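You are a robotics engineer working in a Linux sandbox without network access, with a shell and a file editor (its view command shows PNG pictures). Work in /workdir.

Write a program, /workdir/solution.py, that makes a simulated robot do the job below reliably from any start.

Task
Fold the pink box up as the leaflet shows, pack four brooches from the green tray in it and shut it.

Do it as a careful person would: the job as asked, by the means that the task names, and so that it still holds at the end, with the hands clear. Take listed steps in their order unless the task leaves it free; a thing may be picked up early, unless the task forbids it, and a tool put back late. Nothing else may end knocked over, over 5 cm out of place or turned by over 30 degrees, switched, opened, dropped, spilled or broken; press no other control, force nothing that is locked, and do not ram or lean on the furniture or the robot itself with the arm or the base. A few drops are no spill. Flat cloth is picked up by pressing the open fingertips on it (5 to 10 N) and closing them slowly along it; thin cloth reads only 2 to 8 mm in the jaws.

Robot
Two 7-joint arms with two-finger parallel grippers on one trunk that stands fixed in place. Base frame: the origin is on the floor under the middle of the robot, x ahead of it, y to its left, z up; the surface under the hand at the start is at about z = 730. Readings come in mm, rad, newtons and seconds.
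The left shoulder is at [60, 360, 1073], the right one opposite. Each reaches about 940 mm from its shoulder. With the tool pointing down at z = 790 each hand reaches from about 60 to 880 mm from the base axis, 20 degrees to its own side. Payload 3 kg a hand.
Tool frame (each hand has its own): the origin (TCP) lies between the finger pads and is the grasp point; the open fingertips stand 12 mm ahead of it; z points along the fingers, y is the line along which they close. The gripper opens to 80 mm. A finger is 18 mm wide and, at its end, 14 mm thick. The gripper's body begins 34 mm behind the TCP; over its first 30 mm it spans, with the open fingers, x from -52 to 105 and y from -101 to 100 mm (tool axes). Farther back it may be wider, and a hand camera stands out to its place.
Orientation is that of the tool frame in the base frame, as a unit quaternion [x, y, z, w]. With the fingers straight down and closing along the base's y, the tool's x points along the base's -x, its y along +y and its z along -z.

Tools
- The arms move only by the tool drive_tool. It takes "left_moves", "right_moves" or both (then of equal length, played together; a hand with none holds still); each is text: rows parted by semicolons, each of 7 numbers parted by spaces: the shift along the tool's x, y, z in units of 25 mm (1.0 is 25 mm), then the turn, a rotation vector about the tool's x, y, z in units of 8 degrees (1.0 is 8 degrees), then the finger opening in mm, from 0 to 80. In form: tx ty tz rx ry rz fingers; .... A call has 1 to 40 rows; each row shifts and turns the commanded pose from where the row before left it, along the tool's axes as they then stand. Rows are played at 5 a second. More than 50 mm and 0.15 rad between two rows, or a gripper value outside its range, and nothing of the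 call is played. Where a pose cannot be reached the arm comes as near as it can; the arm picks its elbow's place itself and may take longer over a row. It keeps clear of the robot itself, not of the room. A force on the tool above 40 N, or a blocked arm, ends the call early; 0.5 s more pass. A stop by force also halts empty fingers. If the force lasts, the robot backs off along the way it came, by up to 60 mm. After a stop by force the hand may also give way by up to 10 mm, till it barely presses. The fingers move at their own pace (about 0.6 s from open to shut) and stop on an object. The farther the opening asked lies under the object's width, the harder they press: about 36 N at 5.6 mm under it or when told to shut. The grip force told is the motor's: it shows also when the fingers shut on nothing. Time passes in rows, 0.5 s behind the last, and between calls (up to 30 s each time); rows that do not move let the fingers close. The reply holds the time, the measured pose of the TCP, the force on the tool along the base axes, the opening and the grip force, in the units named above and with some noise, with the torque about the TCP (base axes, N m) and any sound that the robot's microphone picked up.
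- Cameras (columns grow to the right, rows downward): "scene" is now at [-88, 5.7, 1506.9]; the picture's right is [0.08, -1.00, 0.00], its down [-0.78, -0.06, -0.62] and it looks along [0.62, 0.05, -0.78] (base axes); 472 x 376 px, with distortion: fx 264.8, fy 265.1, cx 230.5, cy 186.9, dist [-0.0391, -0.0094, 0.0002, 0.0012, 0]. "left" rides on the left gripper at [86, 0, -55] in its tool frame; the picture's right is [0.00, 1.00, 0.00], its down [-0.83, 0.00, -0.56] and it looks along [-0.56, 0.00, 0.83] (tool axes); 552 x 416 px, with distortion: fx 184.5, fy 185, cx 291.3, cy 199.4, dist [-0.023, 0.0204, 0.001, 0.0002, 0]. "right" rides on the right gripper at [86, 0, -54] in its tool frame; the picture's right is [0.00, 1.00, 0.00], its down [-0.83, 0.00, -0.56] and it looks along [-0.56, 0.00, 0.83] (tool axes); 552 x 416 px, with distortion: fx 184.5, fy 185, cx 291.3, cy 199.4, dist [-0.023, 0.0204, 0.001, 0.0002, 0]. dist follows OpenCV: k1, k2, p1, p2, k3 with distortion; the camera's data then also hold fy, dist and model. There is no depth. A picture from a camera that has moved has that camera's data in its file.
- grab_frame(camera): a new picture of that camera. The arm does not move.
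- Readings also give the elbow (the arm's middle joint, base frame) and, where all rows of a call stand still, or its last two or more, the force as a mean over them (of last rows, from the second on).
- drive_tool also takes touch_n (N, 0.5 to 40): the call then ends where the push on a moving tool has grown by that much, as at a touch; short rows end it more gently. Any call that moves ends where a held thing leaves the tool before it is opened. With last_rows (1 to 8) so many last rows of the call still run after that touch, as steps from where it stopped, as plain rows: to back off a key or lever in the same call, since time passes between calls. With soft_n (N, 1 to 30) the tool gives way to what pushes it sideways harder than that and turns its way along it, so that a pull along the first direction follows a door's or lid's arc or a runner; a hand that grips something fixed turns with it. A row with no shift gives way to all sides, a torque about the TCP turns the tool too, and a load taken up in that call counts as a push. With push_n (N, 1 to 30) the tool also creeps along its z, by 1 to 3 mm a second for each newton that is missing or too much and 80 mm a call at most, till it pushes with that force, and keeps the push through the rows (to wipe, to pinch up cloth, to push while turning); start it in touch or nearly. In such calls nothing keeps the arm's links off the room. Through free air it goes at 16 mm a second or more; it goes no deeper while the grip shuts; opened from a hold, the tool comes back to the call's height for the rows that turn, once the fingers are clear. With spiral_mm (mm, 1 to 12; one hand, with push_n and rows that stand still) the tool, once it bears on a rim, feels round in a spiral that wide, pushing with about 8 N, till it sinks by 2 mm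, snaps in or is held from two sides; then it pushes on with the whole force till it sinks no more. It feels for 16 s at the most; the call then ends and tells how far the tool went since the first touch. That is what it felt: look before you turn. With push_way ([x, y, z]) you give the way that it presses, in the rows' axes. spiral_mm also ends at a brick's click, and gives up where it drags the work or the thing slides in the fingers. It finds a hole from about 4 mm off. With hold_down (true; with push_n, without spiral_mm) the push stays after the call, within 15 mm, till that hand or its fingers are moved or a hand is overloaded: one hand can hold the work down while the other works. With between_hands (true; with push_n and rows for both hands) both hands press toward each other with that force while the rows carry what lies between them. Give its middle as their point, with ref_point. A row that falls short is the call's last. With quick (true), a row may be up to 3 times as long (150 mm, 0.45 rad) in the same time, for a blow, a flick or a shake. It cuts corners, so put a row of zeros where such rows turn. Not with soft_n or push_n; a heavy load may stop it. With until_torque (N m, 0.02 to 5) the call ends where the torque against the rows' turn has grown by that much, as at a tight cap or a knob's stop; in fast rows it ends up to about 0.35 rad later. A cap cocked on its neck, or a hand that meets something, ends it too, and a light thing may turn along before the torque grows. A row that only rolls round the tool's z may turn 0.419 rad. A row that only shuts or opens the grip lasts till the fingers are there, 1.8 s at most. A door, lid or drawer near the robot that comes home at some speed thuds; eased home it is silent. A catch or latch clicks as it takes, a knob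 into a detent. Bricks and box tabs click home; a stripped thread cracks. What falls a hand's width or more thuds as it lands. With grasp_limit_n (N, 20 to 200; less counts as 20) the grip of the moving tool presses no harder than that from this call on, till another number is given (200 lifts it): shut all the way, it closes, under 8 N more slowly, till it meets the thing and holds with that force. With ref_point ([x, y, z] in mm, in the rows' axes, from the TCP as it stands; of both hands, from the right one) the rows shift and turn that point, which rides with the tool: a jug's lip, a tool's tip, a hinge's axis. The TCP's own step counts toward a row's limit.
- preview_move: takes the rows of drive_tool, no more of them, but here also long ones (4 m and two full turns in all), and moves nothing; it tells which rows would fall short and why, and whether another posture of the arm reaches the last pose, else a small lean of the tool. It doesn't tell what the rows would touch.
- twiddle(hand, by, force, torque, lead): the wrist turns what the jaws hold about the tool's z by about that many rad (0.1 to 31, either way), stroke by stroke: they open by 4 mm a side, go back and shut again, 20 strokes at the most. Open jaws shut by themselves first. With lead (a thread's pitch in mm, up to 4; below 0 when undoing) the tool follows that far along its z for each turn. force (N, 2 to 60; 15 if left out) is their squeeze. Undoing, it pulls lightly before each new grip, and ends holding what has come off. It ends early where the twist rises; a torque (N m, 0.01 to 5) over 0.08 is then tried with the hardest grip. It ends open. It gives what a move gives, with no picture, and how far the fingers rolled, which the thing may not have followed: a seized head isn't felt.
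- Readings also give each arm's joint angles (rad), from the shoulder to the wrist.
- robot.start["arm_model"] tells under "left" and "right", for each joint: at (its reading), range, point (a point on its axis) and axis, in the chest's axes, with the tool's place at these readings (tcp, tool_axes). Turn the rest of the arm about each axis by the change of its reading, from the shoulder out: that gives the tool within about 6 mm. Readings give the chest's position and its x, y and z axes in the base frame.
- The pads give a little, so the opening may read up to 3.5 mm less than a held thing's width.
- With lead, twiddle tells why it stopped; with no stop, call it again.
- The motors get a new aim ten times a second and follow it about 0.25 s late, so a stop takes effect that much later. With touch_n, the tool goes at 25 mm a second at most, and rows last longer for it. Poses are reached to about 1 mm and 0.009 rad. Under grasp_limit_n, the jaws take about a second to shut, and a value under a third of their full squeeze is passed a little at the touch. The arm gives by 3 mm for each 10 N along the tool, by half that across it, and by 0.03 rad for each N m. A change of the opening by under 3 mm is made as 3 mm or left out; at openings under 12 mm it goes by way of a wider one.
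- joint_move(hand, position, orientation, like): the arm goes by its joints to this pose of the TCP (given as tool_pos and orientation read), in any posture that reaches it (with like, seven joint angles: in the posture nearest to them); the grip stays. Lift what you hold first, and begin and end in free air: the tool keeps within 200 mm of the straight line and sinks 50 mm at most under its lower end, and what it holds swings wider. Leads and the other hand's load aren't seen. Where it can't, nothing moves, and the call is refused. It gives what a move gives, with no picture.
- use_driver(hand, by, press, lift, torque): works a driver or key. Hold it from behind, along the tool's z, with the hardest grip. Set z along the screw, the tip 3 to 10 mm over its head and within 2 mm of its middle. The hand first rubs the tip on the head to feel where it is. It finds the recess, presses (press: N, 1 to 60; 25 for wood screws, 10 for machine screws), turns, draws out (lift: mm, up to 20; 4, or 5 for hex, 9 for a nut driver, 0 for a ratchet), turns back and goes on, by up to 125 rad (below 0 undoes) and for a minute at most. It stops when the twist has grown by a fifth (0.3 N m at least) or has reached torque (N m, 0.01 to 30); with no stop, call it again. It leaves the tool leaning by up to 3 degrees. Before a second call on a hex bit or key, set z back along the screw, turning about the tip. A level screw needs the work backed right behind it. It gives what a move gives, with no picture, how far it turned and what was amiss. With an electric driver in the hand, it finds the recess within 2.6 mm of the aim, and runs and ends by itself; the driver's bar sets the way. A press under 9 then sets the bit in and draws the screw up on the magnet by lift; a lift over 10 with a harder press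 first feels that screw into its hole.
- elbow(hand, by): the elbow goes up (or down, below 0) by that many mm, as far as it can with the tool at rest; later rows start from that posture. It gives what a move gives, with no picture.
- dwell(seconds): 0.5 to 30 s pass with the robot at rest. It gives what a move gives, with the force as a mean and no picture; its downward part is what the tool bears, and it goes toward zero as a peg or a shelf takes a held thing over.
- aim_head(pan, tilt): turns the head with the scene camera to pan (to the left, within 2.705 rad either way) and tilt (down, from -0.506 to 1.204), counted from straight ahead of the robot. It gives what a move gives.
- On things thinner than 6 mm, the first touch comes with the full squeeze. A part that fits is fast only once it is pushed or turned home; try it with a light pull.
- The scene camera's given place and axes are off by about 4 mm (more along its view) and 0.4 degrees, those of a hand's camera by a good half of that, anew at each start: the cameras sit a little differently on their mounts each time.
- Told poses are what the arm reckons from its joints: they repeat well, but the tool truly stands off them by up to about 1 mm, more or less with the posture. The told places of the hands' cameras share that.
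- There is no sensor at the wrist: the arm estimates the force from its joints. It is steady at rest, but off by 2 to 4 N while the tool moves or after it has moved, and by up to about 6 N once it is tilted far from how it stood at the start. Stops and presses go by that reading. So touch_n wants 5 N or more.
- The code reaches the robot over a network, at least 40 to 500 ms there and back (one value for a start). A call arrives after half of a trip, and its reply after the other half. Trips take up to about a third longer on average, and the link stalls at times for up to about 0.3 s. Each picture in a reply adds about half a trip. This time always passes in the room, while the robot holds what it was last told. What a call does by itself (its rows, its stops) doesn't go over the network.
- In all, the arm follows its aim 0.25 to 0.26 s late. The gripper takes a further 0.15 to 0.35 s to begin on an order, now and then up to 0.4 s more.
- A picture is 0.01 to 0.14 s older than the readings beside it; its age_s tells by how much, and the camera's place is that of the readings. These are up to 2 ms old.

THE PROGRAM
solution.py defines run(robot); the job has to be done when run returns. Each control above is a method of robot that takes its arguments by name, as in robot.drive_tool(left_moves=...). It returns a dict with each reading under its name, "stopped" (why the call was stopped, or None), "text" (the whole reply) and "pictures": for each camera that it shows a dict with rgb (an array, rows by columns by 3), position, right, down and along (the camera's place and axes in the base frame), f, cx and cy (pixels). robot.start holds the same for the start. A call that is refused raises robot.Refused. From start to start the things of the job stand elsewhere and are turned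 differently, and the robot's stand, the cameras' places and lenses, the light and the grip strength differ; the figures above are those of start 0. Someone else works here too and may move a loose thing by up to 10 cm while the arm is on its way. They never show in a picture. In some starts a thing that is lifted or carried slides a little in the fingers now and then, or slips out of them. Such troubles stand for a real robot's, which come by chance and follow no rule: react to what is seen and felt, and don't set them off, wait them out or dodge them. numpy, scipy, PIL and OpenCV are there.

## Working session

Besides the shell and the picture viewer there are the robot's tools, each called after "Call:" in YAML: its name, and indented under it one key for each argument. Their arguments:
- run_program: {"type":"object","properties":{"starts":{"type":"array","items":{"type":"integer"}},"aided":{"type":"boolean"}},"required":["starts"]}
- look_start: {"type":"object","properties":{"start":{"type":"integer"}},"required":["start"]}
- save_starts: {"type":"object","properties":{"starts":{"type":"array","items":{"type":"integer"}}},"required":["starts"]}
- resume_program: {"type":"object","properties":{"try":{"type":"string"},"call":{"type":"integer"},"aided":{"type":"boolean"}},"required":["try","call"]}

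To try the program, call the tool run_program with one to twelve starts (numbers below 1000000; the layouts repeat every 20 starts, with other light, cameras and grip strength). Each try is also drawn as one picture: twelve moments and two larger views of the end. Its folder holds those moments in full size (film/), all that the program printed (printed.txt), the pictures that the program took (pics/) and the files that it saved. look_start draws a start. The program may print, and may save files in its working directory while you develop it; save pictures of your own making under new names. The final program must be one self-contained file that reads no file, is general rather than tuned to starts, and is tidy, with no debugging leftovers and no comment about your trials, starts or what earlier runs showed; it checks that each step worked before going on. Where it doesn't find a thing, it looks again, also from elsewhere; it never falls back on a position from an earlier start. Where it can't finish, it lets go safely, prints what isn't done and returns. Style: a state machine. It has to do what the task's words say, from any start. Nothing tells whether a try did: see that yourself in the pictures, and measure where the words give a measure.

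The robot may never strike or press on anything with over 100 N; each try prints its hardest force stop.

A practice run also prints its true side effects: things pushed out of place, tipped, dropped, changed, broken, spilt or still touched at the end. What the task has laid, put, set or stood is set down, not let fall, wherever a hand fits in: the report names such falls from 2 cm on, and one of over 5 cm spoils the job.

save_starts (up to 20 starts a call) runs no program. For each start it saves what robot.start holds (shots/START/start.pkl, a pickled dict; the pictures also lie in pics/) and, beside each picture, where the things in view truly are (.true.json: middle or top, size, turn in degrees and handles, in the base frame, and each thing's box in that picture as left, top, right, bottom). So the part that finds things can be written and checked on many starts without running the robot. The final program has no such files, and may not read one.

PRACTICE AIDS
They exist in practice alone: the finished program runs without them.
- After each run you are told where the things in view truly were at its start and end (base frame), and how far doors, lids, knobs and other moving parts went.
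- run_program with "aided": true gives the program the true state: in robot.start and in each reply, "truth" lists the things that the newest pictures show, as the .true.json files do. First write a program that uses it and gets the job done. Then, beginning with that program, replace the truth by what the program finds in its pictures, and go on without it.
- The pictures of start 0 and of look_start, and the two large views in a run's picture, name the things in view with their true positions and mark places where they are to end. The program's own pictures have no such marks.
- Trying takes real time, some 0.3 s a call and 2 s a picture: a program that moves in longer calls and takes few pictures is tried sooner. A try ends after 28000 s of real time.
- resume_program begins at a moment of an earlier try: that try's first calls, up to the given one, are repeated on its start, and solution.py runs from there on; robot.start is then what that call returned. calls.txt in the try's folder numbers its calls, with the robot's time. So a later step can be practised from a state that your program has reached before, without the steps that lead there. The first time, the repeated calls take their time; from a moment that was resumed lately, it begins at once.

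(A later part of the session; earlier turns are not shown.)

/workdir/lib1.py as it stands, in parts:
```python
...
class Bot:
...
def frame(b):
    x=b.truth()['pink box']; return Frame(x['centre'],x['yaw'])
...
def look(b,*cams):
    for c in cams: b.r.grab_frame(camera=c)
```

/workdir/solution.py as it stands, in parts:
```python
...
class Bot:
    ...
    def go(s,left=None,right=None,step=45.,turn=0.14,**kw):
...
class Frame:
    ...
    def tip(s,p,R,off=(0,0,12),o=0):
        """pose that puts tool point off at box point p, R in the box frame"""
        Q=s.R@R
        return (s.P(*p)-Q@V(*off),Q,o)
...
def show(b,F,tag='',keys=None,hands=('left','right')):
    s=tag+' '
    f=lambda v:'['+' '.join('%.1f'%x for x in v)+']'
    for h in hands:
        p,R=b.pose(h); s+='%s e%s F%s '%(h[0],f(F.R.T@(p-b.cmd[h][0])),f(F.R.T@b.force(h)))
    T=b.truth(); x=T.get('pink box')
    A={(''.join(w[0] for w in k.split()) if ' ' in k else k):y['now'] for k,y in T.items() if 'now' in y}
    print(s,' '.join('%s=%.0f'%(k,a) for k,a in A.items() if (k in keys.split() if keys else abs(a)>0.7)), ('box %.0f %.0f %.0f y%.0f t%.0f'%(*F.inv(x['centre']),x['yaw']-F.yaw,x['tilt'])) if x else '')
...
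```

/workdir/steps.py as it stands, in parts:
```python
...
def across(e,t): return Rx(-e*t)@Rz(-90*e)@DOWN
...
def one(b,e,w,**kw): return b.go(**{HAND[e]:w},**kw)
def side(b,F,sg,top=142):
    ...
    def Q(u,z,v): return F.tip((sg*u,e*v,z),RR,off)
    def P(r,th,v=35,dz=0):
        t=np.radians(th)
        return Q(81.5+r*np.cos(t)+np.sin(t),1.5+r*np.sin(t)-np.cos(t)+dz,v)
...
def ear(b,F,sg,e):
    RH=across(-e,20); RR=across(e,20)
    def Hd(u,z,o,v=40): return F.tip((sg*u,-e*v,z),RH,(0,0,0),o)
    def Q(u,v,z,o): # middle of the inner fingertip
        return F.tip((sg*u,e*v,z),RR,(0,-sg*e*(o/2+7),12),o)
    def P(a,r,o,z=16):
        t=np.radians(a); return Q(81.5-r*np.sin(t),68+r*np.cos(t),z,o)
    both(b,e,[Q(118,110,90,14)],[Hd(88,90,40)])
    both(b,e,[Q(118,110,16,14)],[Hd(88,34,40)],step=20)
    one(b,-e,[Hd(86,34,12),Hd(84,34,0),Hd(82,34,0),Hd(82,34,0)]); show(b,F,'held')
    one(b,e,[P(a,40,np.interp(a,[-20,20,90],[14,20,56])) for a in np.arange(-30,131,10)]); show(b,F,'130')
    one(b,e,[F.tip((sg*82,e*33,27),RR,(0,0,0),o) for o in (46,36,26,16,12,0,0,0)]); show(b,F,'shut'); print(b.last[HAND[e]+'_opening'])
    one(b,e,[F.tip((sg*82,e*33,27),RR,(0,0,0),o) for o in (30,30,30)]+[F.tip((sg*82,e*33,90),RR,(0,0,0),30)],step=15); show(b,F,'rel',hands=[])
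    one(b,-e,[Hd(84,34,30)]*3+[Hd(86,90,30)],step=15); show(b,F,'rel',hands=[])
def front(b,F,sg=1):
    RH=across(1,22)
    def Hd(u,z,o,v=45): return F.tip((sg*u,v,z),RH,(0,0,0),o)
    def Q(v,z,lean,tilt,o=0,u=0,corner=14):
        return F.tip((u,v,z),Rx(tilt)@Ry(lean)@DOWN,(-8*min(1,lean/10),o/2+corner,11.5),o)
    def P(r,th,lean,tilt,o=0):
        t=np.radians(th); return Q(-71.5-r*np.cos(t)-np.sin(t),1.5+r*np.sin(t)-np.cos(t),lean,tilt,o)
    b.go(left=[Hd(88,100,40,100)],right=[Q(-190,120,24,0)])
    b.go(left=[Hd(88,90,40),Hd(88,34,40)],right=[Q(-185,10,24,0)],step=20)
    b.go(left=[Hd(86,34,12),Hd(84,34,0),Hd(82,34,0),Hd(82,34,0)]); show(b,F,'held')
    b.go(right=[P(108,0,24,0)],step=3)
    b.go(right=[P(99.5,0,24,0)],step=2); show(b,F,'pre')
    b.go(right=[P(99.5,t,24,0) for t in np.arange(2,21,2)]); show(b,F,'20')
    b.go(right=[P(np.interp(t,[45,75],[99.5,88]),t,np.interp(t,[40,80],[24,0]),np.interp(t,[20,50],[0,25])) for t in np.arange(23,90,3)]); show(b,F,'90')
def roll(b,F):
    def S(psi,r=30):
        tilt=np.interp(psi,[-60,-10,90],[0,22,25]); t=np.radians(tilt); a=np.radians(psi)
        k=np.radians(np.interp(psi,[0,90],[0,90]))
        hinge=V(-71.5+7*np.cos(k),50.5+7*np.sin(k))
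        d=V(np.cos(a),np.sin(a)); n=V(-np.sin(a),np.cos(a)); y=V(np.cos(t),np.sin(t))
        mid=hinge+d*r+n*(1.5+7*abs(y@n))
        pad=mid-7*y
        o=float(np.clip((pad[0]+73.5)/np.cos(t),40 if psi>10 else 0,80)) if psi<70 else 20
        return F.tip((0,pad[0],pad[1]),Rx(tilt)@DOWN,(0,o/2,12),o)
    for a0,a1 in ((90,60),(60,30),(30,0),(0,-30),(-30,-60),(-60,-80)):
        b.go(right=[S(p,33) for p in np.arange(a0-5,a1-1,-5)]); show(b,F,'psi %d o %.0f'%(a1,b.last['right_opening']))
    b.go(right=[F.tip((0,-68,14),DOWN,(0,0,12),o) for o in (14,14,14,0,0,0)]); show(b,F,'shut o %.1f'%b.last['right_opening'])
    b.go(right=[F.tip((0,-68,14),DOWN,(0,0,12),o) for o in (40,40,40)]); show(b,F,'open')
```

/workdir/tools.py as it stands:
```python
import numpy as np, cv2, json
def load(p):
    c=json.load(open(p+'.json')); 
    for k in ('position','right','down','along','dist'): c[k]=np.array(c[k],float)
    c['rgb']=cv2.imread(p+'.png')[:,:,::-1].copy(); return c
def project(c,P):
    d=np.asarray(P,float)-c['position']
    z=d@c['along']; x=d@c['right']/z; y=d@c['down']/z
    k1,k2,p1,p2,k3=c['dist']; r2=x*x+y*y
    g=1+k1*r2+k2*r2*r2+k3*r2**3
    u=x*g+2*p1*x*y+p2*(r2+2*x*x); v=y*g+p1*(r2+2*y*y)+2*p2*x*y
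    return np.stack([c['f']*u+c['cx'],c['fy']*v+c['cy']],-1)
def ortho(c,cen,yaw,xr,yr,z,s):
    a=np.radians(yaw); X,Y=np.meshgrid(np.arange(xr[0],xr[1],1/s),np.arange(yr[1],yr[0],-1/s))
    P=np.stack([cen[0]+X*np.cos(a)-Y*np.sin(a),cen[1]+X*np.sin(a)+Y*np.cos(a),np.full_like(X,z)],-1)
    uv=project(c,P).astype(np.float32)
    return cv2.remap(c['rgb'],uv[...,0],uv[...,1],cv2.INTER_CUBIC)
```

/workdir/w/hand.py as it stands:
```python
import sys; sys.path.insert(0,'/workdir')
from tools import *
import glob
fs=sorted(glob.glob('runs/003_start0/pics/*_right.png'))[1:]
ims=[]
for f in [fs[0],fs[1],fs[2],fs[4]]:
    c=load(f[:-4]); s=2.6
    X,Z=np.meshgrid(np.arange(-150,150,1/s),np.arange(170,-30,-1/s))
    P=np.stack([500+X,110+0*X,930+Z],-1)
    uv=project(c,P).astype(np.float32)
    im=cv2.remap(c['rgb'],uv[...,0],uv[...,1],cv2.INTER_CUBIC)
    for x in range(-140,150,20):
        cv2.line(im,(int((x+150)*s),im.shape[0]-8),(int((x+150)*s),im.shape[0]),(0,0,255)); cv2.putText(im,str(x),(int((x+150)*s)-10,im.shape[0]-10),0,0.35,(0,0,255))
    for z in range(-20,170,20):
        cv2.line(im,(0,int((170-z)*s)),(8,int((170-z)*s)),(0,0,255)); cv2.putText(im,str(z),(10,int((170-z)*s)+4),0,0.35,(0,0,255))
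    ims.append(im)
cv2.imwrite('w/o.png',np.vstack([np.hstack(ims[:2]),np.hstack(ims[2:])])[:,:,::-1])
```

View /workdir/w/o.png

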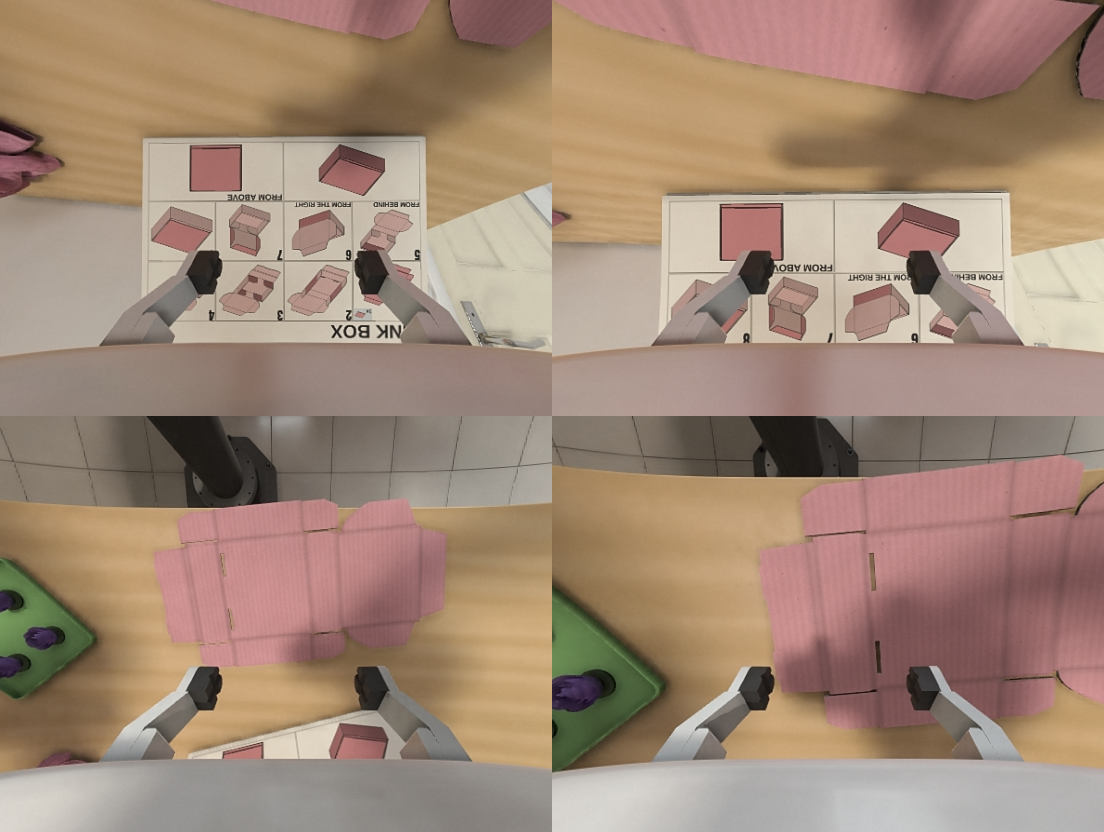

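View /workdir/w/l005.png

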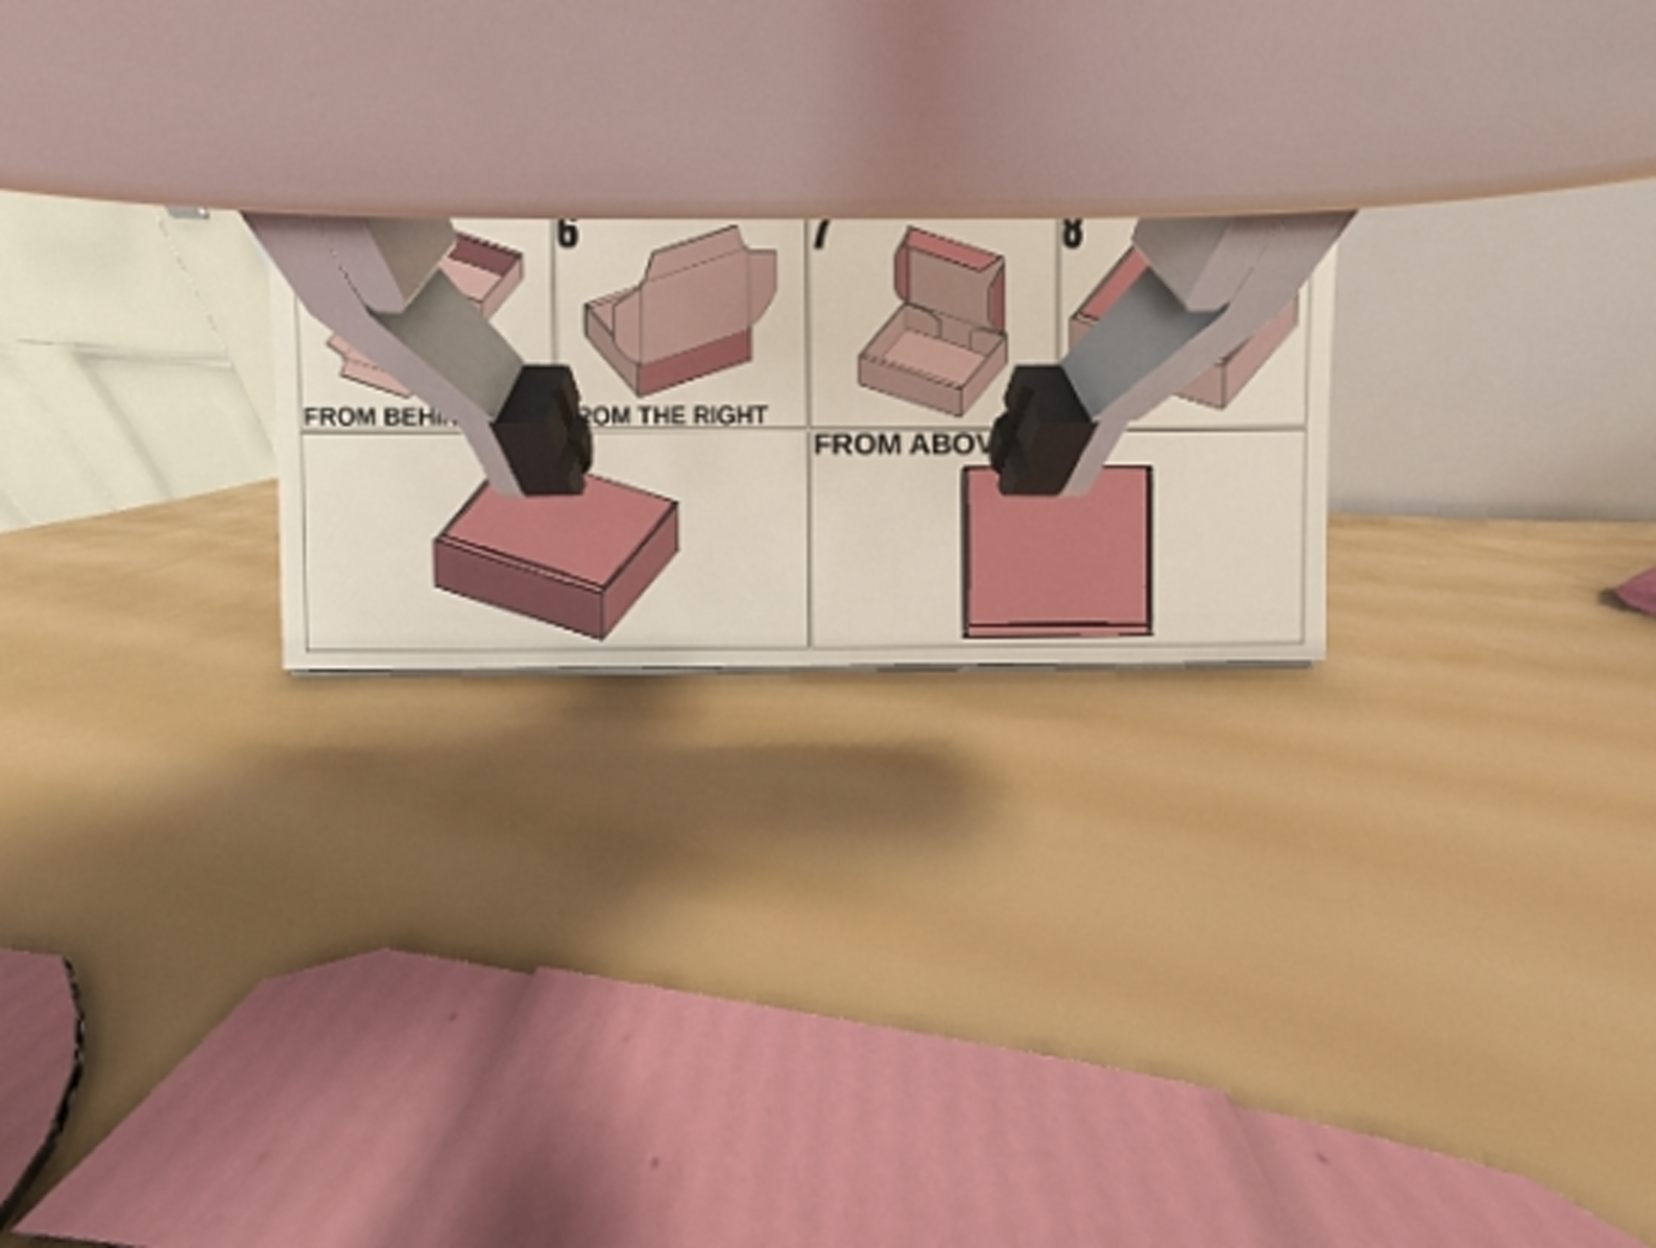

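```bash
cd /workdir; tail -22 runs/014*/solution.py; python3 - <<'E'
s=open('steps.py').read()
a=s.index("    one(b,e,[F.tip((sg*82,e*33,27),RR,(0,0,0),o) for o in (46,36")
b=s.index("    one(b,-e,[Hd(84,34,30)]*3")
s=s[:a]+"    one(b,e,[P(a,40,np.interp(a,[-20,20,90],[14,20,56])) for a in (120,105,90,75)]+[P(60,42,44,30),P(60,42,44,90)],step=20); show(b,F,'rel',hands=[])\n"+s[b:]
a=s.index("    b.go(right=[P(99.5,t,24,0) for t in np.arange(2,21,2)])")
b=s.index("def roll")
s=s[:a]+'''    b.go(right=[P(99.5,t,24,0) for t in np.arange(2,31,2)]); show(b,F,'30')
    b.go(right=[P(99.5,t,24,0) for t in np.arange(33,61,3)]); show(b,F,'60')
    b.go(right=[Q(-150,85,24,0),Q(-185,60,12,8),Q(-185,24,0,15)],step=12); show(b,F,'rel')
    def T(th):
        t=np.radians(th); return Q(-71.5-101*np.cos(t)+np.interp(th,[60,90],[2,-1]),1.5+101*np.sin(t)-24,0,np.interp(th,[30,50],[15,25]))
    b.go(right=[T(t) for t in np.arange(28,61,4)],step=8); show(b,F,'60')
    b.go(right=[T(t) for t in np.arange(63,91,3)]); show(b,F,'90')
'''+s[b:]
s=s.replace("o/2+corner,11.5)","o/2+corner,12)")
open('steps.py','w').write(s)
E
```

```text
    def Hd(u,z,o,v=40): return F.tip((sg*u,-e*v,z),RH,(0,0,0),o)
    def Q(u,v,z,o): # middle of the inner fingertip
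        return F.tip((sg*u,e*v,z),RR,(0,-sg*e*(o/2+7),12),o)
    def P(a,r,o,z=16):
        t=np.radians(a); return Q(81.5-r*np.sin(t),68+r*np.cos(t),z,o)
    both(b,e,[Q(118,110,90,14)],[Hd(88,90,40)])
    both(b,e,[Q(118,110,16,14)],[Hd(88,34,40)],step=20)
    one(b,-e,[Hd(86,34,12),Hd(84,34,0),Hd(82,34,0),Hd(82,34,0)]); show(b,F,'held')
    one(b,e,[P(a,40,np.interp(a,[-20,20,90],[14,20,56])) for a in np.arange(-30,131,10)]); show(b,F,'130')
    one(b,e,[F.tip((sg*82,e*33,27),RR,(0,0,0),o) for o in (46,36,26,16,12,0,0,0)]); show(b,F,'shut'); print(b.last[HAND[e]+'_opening'])
    one(b,e,[F.tip((sg*82,e*33,27),RR,(0,0,0),o) for o in (30,30,30)]+[F.tip((sg*82,e*33,90),RR,(0,0,0),30)],step=15); show(b,F,'rel',hands=[])
    one(b,-e,[Hd(84,34,30)]*3+[Hd(86,90,30)],step=15); show(b,F,'rel',hands=[])
def run(robot):
    b=Bot(robot); F=frame(b)
    side(b,F,-1)
    F=frame(b)
    side(b,F,1)
    F=frame(b)
    b.go(left=[F.tip((80,170,120),across(1,20))],right=[F.tip((80,-170,120),across(-1,20))])
    ear(b,F,1,-1)
    ear(b,F,1,1)
    look(b,'left','right')
```

```bash
cd /workdir; cat > main.py <<'E'
def run(robot):
    b=Bot(robot); F=frame(b)
    side(b,F,-1)
    F=frame(b)
    side(b,F,1)
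    F=frame(b)
    b.go(left=[F.tip((80,170,120),across(1,20))],right=[F.tip((80,-170,120),across(-1,20))])
    ear(b,F,1,-1)
    ear(b,F,1,1)
    b.go(left=[F.tip((80,100,120),across(1,20),o=30),F.tip((-80,100,120),across(1,20),o=30)],right=[F.tip((80,-100,120),across(-1,20),o=30),F.tip((-80,-100,120),across(-1,20),o=30)])
    ear(b,F,-1,-1)
    ear(b,F,-1,1)
    F=frame(b)
    b.go(left=[F.tip((-80,100,120),across(1,20),o=30)],right=[F.tip((-80,-190,120),across(-1,20),o=30)])
    front(b,F)
    roll(b,F)
    look(b,'left','right')
E
cat lib1.py steps.py main.py > solution.py
```

```text
(no output)
```

Call:
run_program:
  starts: [17]
  aided: true

```text
start 17: the program ran to its end; ended at 150 s after 65 calls; force stops 0; side effects: brooch box right side is still touched; picture: runs/016_start17/film.png
truly, at the start (base frame, mm): pink box middle [526.0, 114.0, 731.0], turned -5.0 degrees; brooch middle [626.0, -287.0, 746.0], turned 38.0 degrees; pink box inside top [526.0, 115.0, 733.0], turned -5.0 degrees; brooch middle [676.0, -232.0, 746.0], turned -42.0 degrees; brooch middle [570.0, -237.0, 746.0], turned 78.0 degrees; brooch middle [620.0, -181.0, 746.0], turned -2.0 degrees; green tray middle [623.0, -234.0, 735.0], turned 138.0 degrees; pink box right side middle [631.0, 104.0, 731.0], turned to -0.0 degrees (shut 90.0, open 0.0); box leaflet middle [878.0, 152.0, 863.0], turned -95.0 degrees; pink box right back ear middle [640.0, 199.0, 731.0], turned to 0.0 degrees (shut 90.0, open 0.0); pink box right front ear middle [622.0, 7.0, 731.0], turned to -0.0 degrees (shut 90.0, open 0.0); pink box back wall middle [534.0, 210.0, 731.0], turned to -0.0 degrees (shut 90.0, open 0.0); pink box right lid wing middle [638.0, 294.0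, 731.0], turned to 0.0 degrees (shut 90.0, open 0.0); pink box front wall middle [517.0, 18.0, 731.0], turned to -0.0 degrees (shut 90.0, open 0.0); pink box wall top middle [514.0, -10.0, 731.0], turned to -0.0 degrees (shut 90.0, open 0.0); pink box lid middle [543.0, 300.0, 731.0], turned to 0.0 degrees (shut 90.0, open 0.0)
truly, at the end (base frame, mm): pink box middle [531.0, 115.0, 731.0], turned -4.0 degrees; brooch middle [626.0, -287.0, 746.0], turned 38.0 degrees; pink box inside top [532.0, 117.0, 733.0], turned -4.0 degrees; brooch middle [570.0, -237.0, 746.0], turned 78.0 degrees; brooch middle [620.0, -181.0, 746.0], turned -2.0 degrees; pink box front wall middle [525.0, 19.0, 732.0], turned to 0.9 degrees (shut 90.0, open 0.0); pink box right back ear middle [592.0, 187.0, 756.0], turned to 73.3 degrees (shut 90.0, open 0.0); pink box right side middle [613.0, 110.0, 756.0], turned to 89.8 degrees (shut 90.0, open 0.0); pink box right front ear middle [580.0, 35.0, 756.0], turned to 73.3 degrees (shut 90.0, open 0.0); pink box wall top middle [523.0, -9.0, 732.0], turned to 0.4 degrees (shut 90.0, open 0.0); pink box left front ear middle [462.0, 43.0, 764.0], turned to 73.7 degrees (shut 90.0, open 0.0); pink box inner wall middle [521.0, -36.0, 733.0], turned to 0.1 degrees (shut 90.0, open 0.0); pink box back wall middle [538.0, 211.0, 731.0], turned to 0.0 degrees (shut 90.0, open 0.0); pink box left side middle [441.0, 122.0, 755.0], turned to 69.4 degrees (shut 90.0, open 0.0); pink box left back ear middle [472.0, 195.0, 764.0], turned to 74.2 degrees (shut 90.0, open 0.0); pink box right lid wing middle [640.0, 298.0, 732.0], turned to 0.2 degrees (shut 90.0, open 0.0)
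truly, parts that move: pink box right side turns from 90 (shut) to 0 (open) degrees: -0 at the start, -0 to 134.4 on the way, 89.8 at the end; pink box right back ear turns from 90 (shut) to 0 (open) degrees: 0 at the start, -0.5 to 146.5 on the way, 73.3 at the end; pink box right front ear turns from 90 (shut) to 0 (open) degrees: -0 at the start, -0.5 to 146.4 on the way, 73.3 at the end; pink box back wall turns from 90 (shut) to 0 (open) degrees: -0 at the start, -0.1 to 0.2 on the way, 0 at the end; pink box right lid wing turns from 90 (shut) to 0 (open) degrees: 0 at the start, 0 to 0.2 on the way, 0.2 at the end; pink box front wall turns from 90 (shut) to 0 (open) degrees: -0 at the start, -0 to 0.9 on the way, 0.9 at the end; pink box wall top turns from 90 (shut) to 0 (open) degrees: -0 at the start, -0 to 0.4 on the way, 0.4 at the end; pink box lid turns from 90 (shut) to 0 (open) degrees: 0 at the start, -0.1 to 0.1 on the way, 0 at the end
-1 rbe=74 rfe=74 box 0 0 1 y0 t0
rel  ls=90 lbe=-1 lfe=74 rbe=74 rfe=74 box 0 0 1 y0 t0
rel  lfe=74 ls=70 lbe=-1 rfe=74 rbe=74 box 2 0 2 y0 t0
held l e[0.3 -0.0 1.0] F[1.1 0.3 0.2] r e[-0.1 0.2 1.1] F[-0.8 0.0 2.7]  ls=90 lfe=74 lbe=-1 rfe=74 box 0 0 2 y0 t0
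130 l e[0.4 -0.2 0.2] F[0.8 0.9 -0.5] r e[0.6 -0.3 0.7] F[-0.5 -0.8 4.5]  lbe=148 ls=90 lfe=74 rfe=74 rbe=73 box 1 -1 2 y0 t0
rel  ls=90 lfe=74 lbe=75 rfe=74 box 0 0 1 y0 t0
rel  lbe=75 lfe=74 ls=70 rbe=73 rfe=74 box 2 -1 2 y0 t0
held l e[1.9 0.6 0.9] F[1.1 0.5 3.8] r e[0.1 -0.9 0.2] F[-0.2 1.1 0.0]  rbe=73 rs=90 rfe=73 lfe=74 lbe=74 box 2 1 1 y0 t0
pre l e[1.6 0.6 0.9] F[0.6 0.7 4.2] r e[0.3 -0.5 0.3] F[1.3 -2.1 -0.1]  rbe=73 rs=90 rfe=73 lfe=74 lbe=74 box 2 1 1 y0 t0
30 l e[1.5 0.6 0.9] F[0.7 0.3 4.1] r e[0.8 -0.5 -0.1] F[0.8 -0.1 -0.1]  rbe=73 rs=90 fw=1 rfe=73 lfe=74 lbe=74 box 2 2 1 y0 t0
60 l e[1.5 0.6 0.9] F[0.4 0.5 4.9] r e[-0.1 -0.9 -0.1] F[1.2 0.6 0.0]  rbe=73 rs=90 fw=1 lfe=74 rfe=73 lbe=74 box 1 1 1 y0 t0
rel l e[1.5 0.4 0.9] F[-0.3 1.1 4.6] r e[0.1 -0.4 -0.9] F[0.0 -0.1 0.8]  rbe=73 rs=90 fw=1 rfe=73 lfe=74 lbe=74 box 1 1 1 y0 t0
60 l e[1.5 0.4 0.9] F[0.7 0.2 3.8] r e[-0.1 -0.4 -0.4] F[-0.0 -1.1 0.3]  rbe=73 rs=90 fw=1 rfe=73 lfe=74 lbe=74 box 1 1 1 y0 t0
90 l e[1.5 0.4 0.9] F[0.3 0.1 4.5] r e[0.0 -0.6 -0.7] F[-1.2 -1.7 -0.4]  rbe=73 rs=90 rfe=73 fw=1 lfe=74 ls=69 lbe=74 box 1 1 1 y0 t0
psi 60 o 40 l e[1.4 0.4 0.9] F[0.4 0.4 4.2] r e[0.4 -0.9 -0.8] F[0.0 -0.6 0.8]  rbe=73 rs=90 rfe=73 lfe=74 fw=1 ls=69 lbe=74 box 1 1 1 y0 t0
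psi 30 o 40 l e[1.4 0.4 0.9] F[0.5 0.2 4.4] r e[0.2 -0.9 -0.4] F[-0.7 -1.4 0.1]  rbe=73 rs=90 rfe=73 lfe=74 fw=1 ls=69 lbe=74 box 1 1 1 y0 t0
psi 0 o 37 l e[1.4 0.4 0.9] F[0.3 0.1 4.9] r e[0.3 -0.6 -0.5] F[0.4 -0.4 0.2]  rbe=73 rs=90 rfe=73 fw=1 lfe=74 ls=69 lbe=74 box 1 1 1 y0 t0
psi -30 o 34 l e[1.5 0.4 0.9] F[0.2 0.3 4.4] r e[0.5 -0.6 -0.3] F[-1.0 -0.6 -0.6]  rbe=73 rs=90 fw=1 rfe=73 lfe=74 ls=69 lbe=74 box 1 1 1 y0 t0
psi -60 o 24 l e[1.5 0.4 0.9] F[0.2 0.3 4.5] r e[0.6 -0.8 0.2] F[1.0 -0.1 -0.7]  rbe=73 rs=90 fw=1 rfe=73 lfe=74 ls=69 lbe=74 box 1 1 1 y0 t0
psi -80 o 16 l e[1.5 0.4 0.9] F[-0.0 0.4 4.8] r e[0.6 -0.3 0.2] F[0.6 -0.5 -0.2]  fw=1 rbe=73 rs=90 rfe=73 lfe=74 ls=69 lbe=74 box 1 1 1 y0 t0
shut o 0.0 l e[1.5 0.4 0.9] F[0.1 0.3 4.6] r e[0.2 -0.6 0.3] F[0.2 -0.5 0.1]  fw=1 rbe=73 rs=90 rfe=73 lfe=74 ls=69 lbe=74 box 1 1 1 y0 t0
open l e[1.5 0.4 0.9] F[0.1 0.2 4.6] r e[0.2 -0.5 0.3] F[0.3 -0.4 0.1]  fw=1 rbe=73 rs=90 rfe=73 lfe=74 ls=69 lbe=74 box 1 1 1 y0 t0
```

```bash
cd /workdir; python3 - <<'E'
s=open('steps.py').read()
s=s.replace("o/2+corner,12)","o/2+corner,11)")
s=s.replace("    b.go(right=[P(108,0,24,0)],step=3)","    G=frame(b); F.c=G.c; F.R=G.R; F.yaw=G.yaw\n    b.go(right=[P(108,0,24,0)],step=3)")
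s=s.replace("P(99.5,","P(98,")
open('steps.py','w').write(s)
E
cat > main.py <<'E'
def run(robot):
    b=Bot(robot); F=frame(b)
    front(b,F)
    roll(b,F)
    look(b,'left','right')
E
cat lib1.py steps.py main.py > solution.py; sed -n 43,50p runs/016*/calls.txt
```

```text
43 107.4 s drive_tool
44 109.3 s drive_tool
45 110.7 s drive_tool
46 113.9 s drive_tool
47 115.6 s drive_tool
48 117.0 s drive_tool
49 118.4 s drive_tool
50 119.9 s drive_tool
```

Call:
resume_program:
  try: "runs/016_start17"
  call: 45
  aided: true

```text
start 17: the program ran to its end; ended at 150 s after 20 calls; force stops 0; side effects: brooch box right side is still touched; picture: runs/017_start17/film.png
truly, at the start (base frame, mm): pink box middle [526.0, 114.0, 731.0], turned -5.0 degrees; brooch middle [626.0, -287.0, 746.0], turned 38.0 degrees; pink box inside top [526.0, 115.0, 733.0], turned -5.0 degrees; brooch middle [676.0, -232.0, 746.0], turned -42.0 degrees; brooch middle [570.0, -237.0, 746.0], turned 78.0 degrees; brooch middle [620.0, -181.0, 746.0], turned -2.0 degrees; green tray middle [623.0, -234.0, 735.0], turned 138.0 degrees; pink box right side middle [631.0, 104.0, 731.0], turned to -0.0 degrees (shut 90.0, open 0.0); box leaflet middle [878.0, 152.0, 863.0], turned -95.0 degrees; pink box right back ear middle [640.0, 199.0, 731.0], turned to 0.0 degrees (shut 90.0, open 0.0); pink box right front ear middle [622.0, 7.0, 731.0], turned to -0.0 degrees (shut 90.0, open 0.0); pink box back wall middle [534.0, 210.0, 731.0], turned to -0.0 degrees (shut 90.0, open 0.0); pink box right lid wing middle [638.0, 294.0, 731.0], turned to 0.0 degrees (shut 90.0, open 0.0); pink box front wall middle [517.0, 18.0, 731.0], turned to -0.0 degrees (shut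 90.0, open 0.0); pink box wall top middle [514.0, -10.0, 731.0], turned to -0.0 degrees (shut 90.0, open 0.0); pink box lid middle [543.0, 300.0, 731.0], turned to 0.0 degrees (shut 90.0, open 0.0)
truly, at the end (base frame, mm): pink box middle [531.0, 114.0, 732.0], turned -4.0 degrees; brooch middle [626.0, -287.0, 746.0], turned 38.0 degrees; pink box inside top [531.0, 116.0, 733.0], turned -4.0 degrees; brooch middle [676.0, -232.0, 746.0], turned -42.0 degrees; brooch middle [570.0, -237.0, 746.0], turned 78.0 degrees; brooch middle [620.0, -181.0, 746.0], turned -2.0 degrees; pink box front wall middle [524.0, 18.0, 733.0], turned to 3.0 degrees (shut 90.0, open 0.0); pink box right back ear middle [591.0, 186.0, 756.0], turned to 73.3 degrees (shut 90.0, open 0.0); pink box right side middle [612.0, 109.0, 756.0], turned to 89.9 degrees (shut 90.0, open 0.0); pink box right front ear middle [579.0, 34.0, 757.0], turned to 74.2 degrees (shut 90.0, open 0.0); pink box wall top middle [522.0, -10.0, 735.0], turned to 9.6 degrees (shut 90.0, open 0.0); pink box left front ear middle [462.0, 42.0, 765.0], turned to 73.7 degrees (shut 90.0, open 0.0); pink box inner wall middle [521.0, -37.0, 741.0], turned to -1.4 degrees (shut 90.0, open 0.0); pink box back wall middle [537.0, 210.0, 731.0], turned to 0.2 degrees (shut 90.0, open 0.0); pink box left side middle [441.0, 120.0, 755.0], turned to 69.4 degrees (shut 90.0, open 0.0); pink box right lid wing middle [638.0, 298.0, 732.0], turned to 0.2 degrees (shut 90.0, open 0.0)
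truly, parts that move: pink box right side turns from 90 (shut) to 0 (open) degrees: -0 at the start, -0 to 134.4 on the way, 89.9 at the end; pink box right back ear turns from 90 (shut) to 0 (open) degrees: 0 at the start, -0.5 to 146.5 on the way, 73.3 at the end; pink box right front ear turns from 90 (shut) to 0 (open) degrees: -0 at the start, -0.5 to 146.4 on the way, 74.2 at the end; pink box back wall turns from 90 (shut) to 0 (open) degrees: -0 at the start, -0.1 to 0.6 on the way, 0.2 at the end; pink box right lid wing turns from 90 (shut) to 0 (open) degrees: 0 at the start, 0 to 0.3 on the way, 0.2 at the end; pink box front wall turns from 90 (shut) to 0 (open) degrees: -0 at the start, -0 to 13.8 on the way, 3 at the end; pink box wall top turns from 90 (shut) to 0 (open) degrees: -0 at the start, -0 to 14 on the way, 9.6 at the end; pink box lid turns from 90 (shut) to 0 (open) degrees: 0 at the start, -0.1 to 0.1 on the way, 0 at the end
held l e[0.5 0.2 1.3] F[1.5 0.7 2.7] r e[-0.5 -0.3 0.4] F[-0.1 0.9 0.0]  rbe=73 rs=90 rfe=73 lfe=74 lbe=74 box 1 0 2 y0 t0
pre l e[0.3 1.1 1.3] F[1.2 3.3 2.1] r e[-0.3 -2.5 0.9] F[0.4 -7.3 4.8]  rbe=73 rs=90 rfe=73 lfe=74 lbe=74 box -0 1 2 y0 t0
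30 l e[1.0 2.0 1.5] F[2.1 4.0 2.2] r e[-1.4 -0.9 -1.2] F[-0.5 -3.5 -1.0]  iw=12 rbe=73 rs=88 wt=14 fw=14 rfe=74 lfe=74 lbe=74 box -1 2 2 y0 t1
60 l e[-0.2 -0.5 1.4] F[-0.0 0.2 3.4] r e[-0.7 -0.0 -0.1] F[1.4 0.5 0.2]  rbe=73 rs=90 iw=-1 wt=10 fw=3 lfe=74 rfe=74 lbe=74 box -1 -0 2 y0 t0
rel l e[0.1 -0.1 1.4] F[0.2 0.6 3.5] r e[-0.8 0.0 0.2] F[0.2 -0.2 0.7]  rbe=73 rs=90 iw=-1 wt=10 fw=3 rfe=74 lfe=74 lbe=74 box 0 0 2 y0 t0
60 l e[0.1 -0.1 1.4] F[0.4 0.6 3.1] r e[-1.0 0.3 0.1] F[0.1 -1.3 0.4]  rbe=73 rs=90 iw=-1 wt=10 fw=3 rfe=74 lfe=74 lbe=74 box 0 0 2 y0 t0
90 l e[0.1 -0.1 1.4] F[-0.1 0.4 4.1] r e[-0.7 -0.1 -0.6] F[-1.0 -1.6 -0.4]  rbe=73 rs=90 rfe=74 fw=3 lfe=74 wt=10 iw=-1 ls=69 box 0 0 2 y0 t0
psi 60 o 40 l e[0.1 -0.1 1.4] F[0.2 1.1 2.9] r e[-0.8 0.2 -1.0] F[-0.4 -1.0 0.8]  rbe=73 rs=90 rfe=74 lfe=74 fw=3 wt=10 iw=-1 ls=69 box 0 0 2 y0 t0
psi 30 o 40 l e[0.1 -0.1 1.4] F[0.2 0.4 3.3] r e[-0.7 0.4 -0.2] F[-0.9 -1.1 0.1]  rbe=73 rs=90 rfe=74 lfe=74 fw=3 wt=10 iw=-1 ls=69 box 0 0 2 y0 t0
psi 0 o 37 l e[0.1 -0.1 1.4] F[-0.2 0.4 3.7] r e[-1.1 0.4 -0.8] F[0.2 -0.4 0.3]  rbe=73 rs=90 fw=3 rfe=74 lfe=74 wt=10 iw=-1 ls=69 box 0 0 2 y0 t0
psi -30 o 34 l e[0.1 -0.1 1.4] F[0.3 0.4 2.9] r e[-0.2 -0.2 -0.3] F[-1.2 -0.7 -0.7]  rbe=73 rs=90 fw=3 rfe=74 lfe=74 wt=10 iw=-1 ls=69 box 0 0 2 y0 t0
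psi -60 o 27 l e[0.1 -0.1 1.3] F[0.1 0.4 3.1] r e[-0.2 -0.1 0.9] F[1.0 0.1 -0.4]  rbe=73 rs=90 fw=3 rfe=74 lfe=74 wt=10 iw=-1 ls=69 box 0 0 2 y0 t0
psi -80 o 16 l e[0.1 -0.1 1.3] F[0.1 0.7 2.8] r e[-0.5 0.5 1.1] F[0.1 0.8 -0.4]  rbe=73 fw=3 rs=90 rfe=74 wt=10 lfe=74 iw=-1 ls=69 box 0 0 2 y0 t0
shut o 0.0 l e[0.1 -0.1 1.3] F[-0.0 0.7 3.0] r e[-0.5 0.4 0.3] F[0.6 1.2 0.1]  fw=3 rbe=73 rs=90 rfe=74 wt=10 lfe=74 iw=-1 ls=69 box 0 0 2 y0 t0
open l e[0.1 -0.1 1.3] F[0.1 0.6 2.9] r e[-0.5 0.4 0.4] F[0.6 1.3 0.1]  fw=3 rbe=73 rs=90 rfe=74 wt=10 lfe=74 iw=-1 ls=69 box 0 0 2 y0 t0
```

```bash
cd /workdir; python3 w/hand.py; ls runs/003_start0/; tail -25 runs/003_start0/solution.py
```

```text
calls.txt
film
film.png
pics
printed.txt
solution.py
        for (q,Q,o) in wps:
            q=np.array(q,float)
            rv=Rot.from_matrix(R.T@Q).as_rotvec()
            n=max(1,int(np.ceil(max(np.linalg.norm(q-p)/step,np.linalg.norm(rv)/turn))))
            d=(q-p)/n; dR=Rot.from_rotvec(rv/n).as_matrix()
            for i in range(n):
                out.append(list(R.T@d/25)+list(np.degrees(rv/n)/8)+[o]); R=R@dR
            p=q
        return out
    def go(s,h,wps,step=40.,turn=0.12,**kw):
        rows=s.rows(h,wps,step,turn)
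        for i in range(0,len(rows),40):
            s.last=s.r.drive_tool(**{h+'_moves':'; '.join(' '.join('%.4f'%v for v in r) for r in rows[i:i+40])},**kw)
            if s.last['stopped']: break
        return s.last
def run(robot):
    b=Bot(robot)
    b.go('left',[((500,330,1030),DOWN,80)])
    # right camera looks along +y
    RR=Rx(56)@Rz(90)@DOWN
    b.go('right',[((500,-100,930),RR,80)]); print(b.pose('right'))
    for yaw,o in ((0,80),(0,0),(90,0),(90,80),(-90,0)):
        r=b.go('left',[((500,110,930),Rz(yaw)@DOWN,o)]); 
        robot.dwell(seconds=0.6)
        r=robot.grab_frame(camera='right'); print(r['text'])
```

View /workdir/w/o.png

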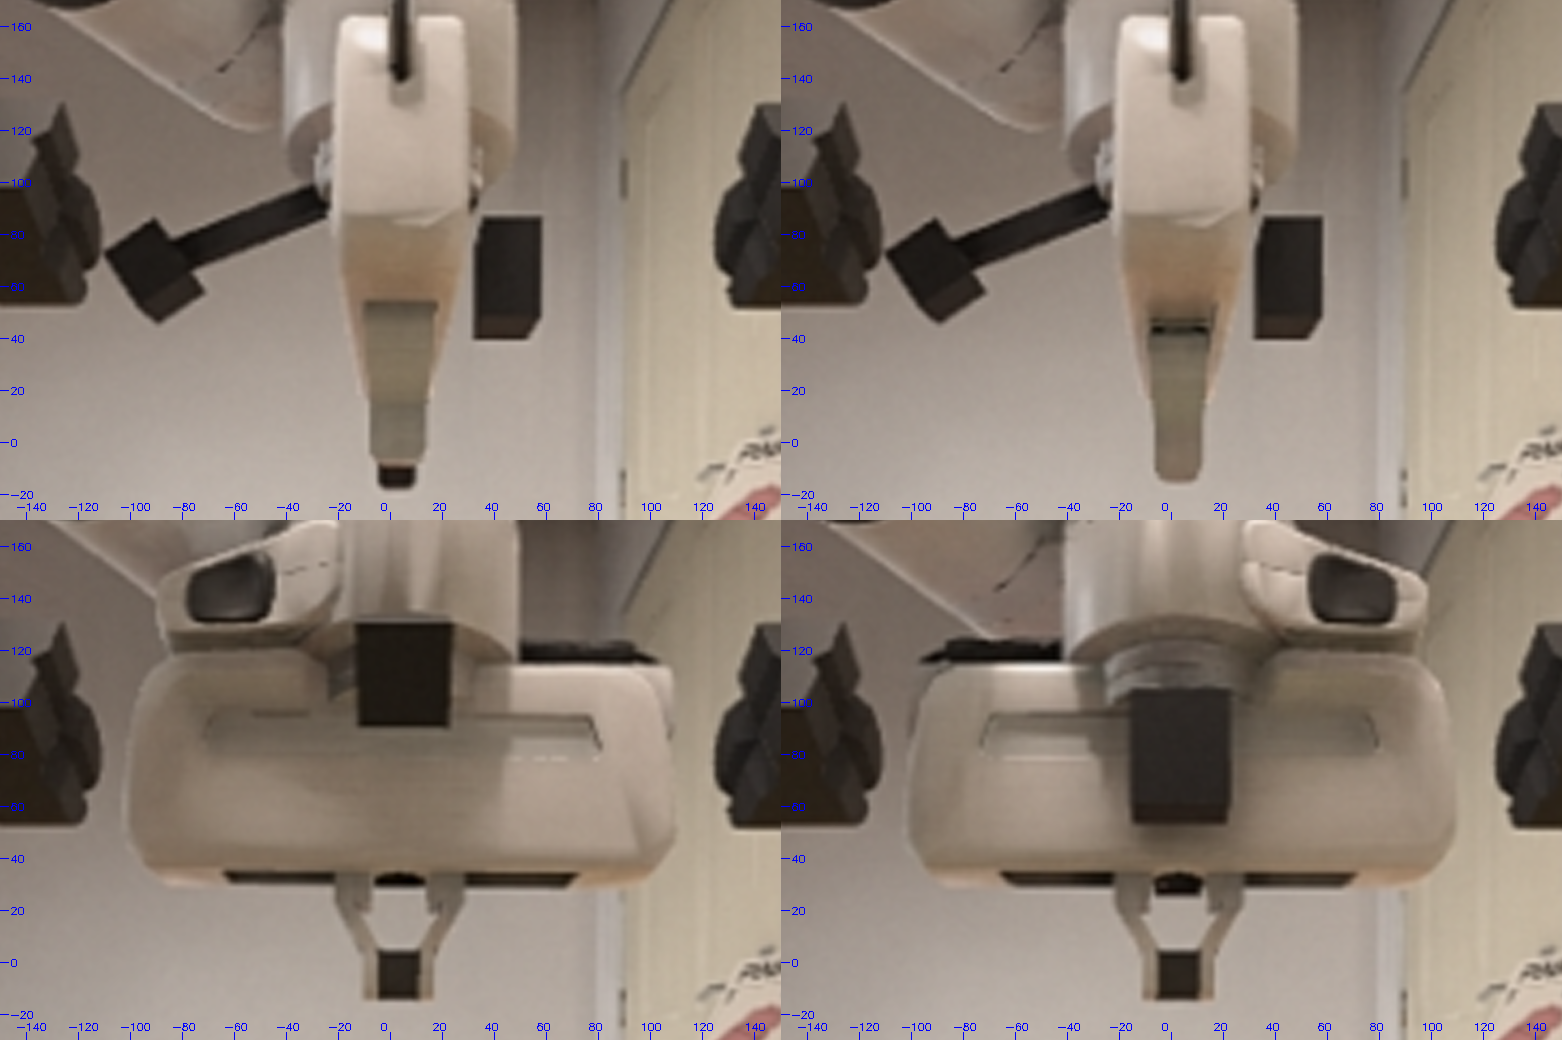

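```bash
cd /workdir; python3 - <<'E'
s=open('steps.py').read()
a=s.index("    b.go(right=[P(98,t,24,0) for t in np.arange(2,31,2)])")
b=s.index("def roll")
s=s[:a]+'''    b.go(right=[P(98,t,24,0) for t in np.arange(2,31,2)]); show(b,F,'30')
    b.go(right=[Q(-180,50,24,0),Q(-188,25,12,0),Q(-185,2,0,0)],step=8); show(b,F,'rel')
    def T(th,r=100):
        t=np.radians(th); return Q(-71.5-r*np.cos(t)-np.interp(th,[10,40],[2,0]),1.5+r*np.sin(t)-12,0,np.interp(th,[10,40],[0,25]))
    b.go(right=[T(7)],step=3); show(b,F,'7')
    b.go(right=[T(t) for t in np.arange(9,31,3)]); show(b,F,'30')
    b.go(right=[T(t) for t in np.arange(33,51,3)]); show(b,F,'50')
    b.go(right=[T(t) for t in np.arange(51,76,3)]); show(b,F,'75')
    b.go(right=[Q(-72.5,80,0,25)],step=4); show(b,F,'90')
'''+s[b:]
open('steps.py','w').write(s)
E
cat lib1.py steps.py main.py > solution.py
```

```text
(no output)
```

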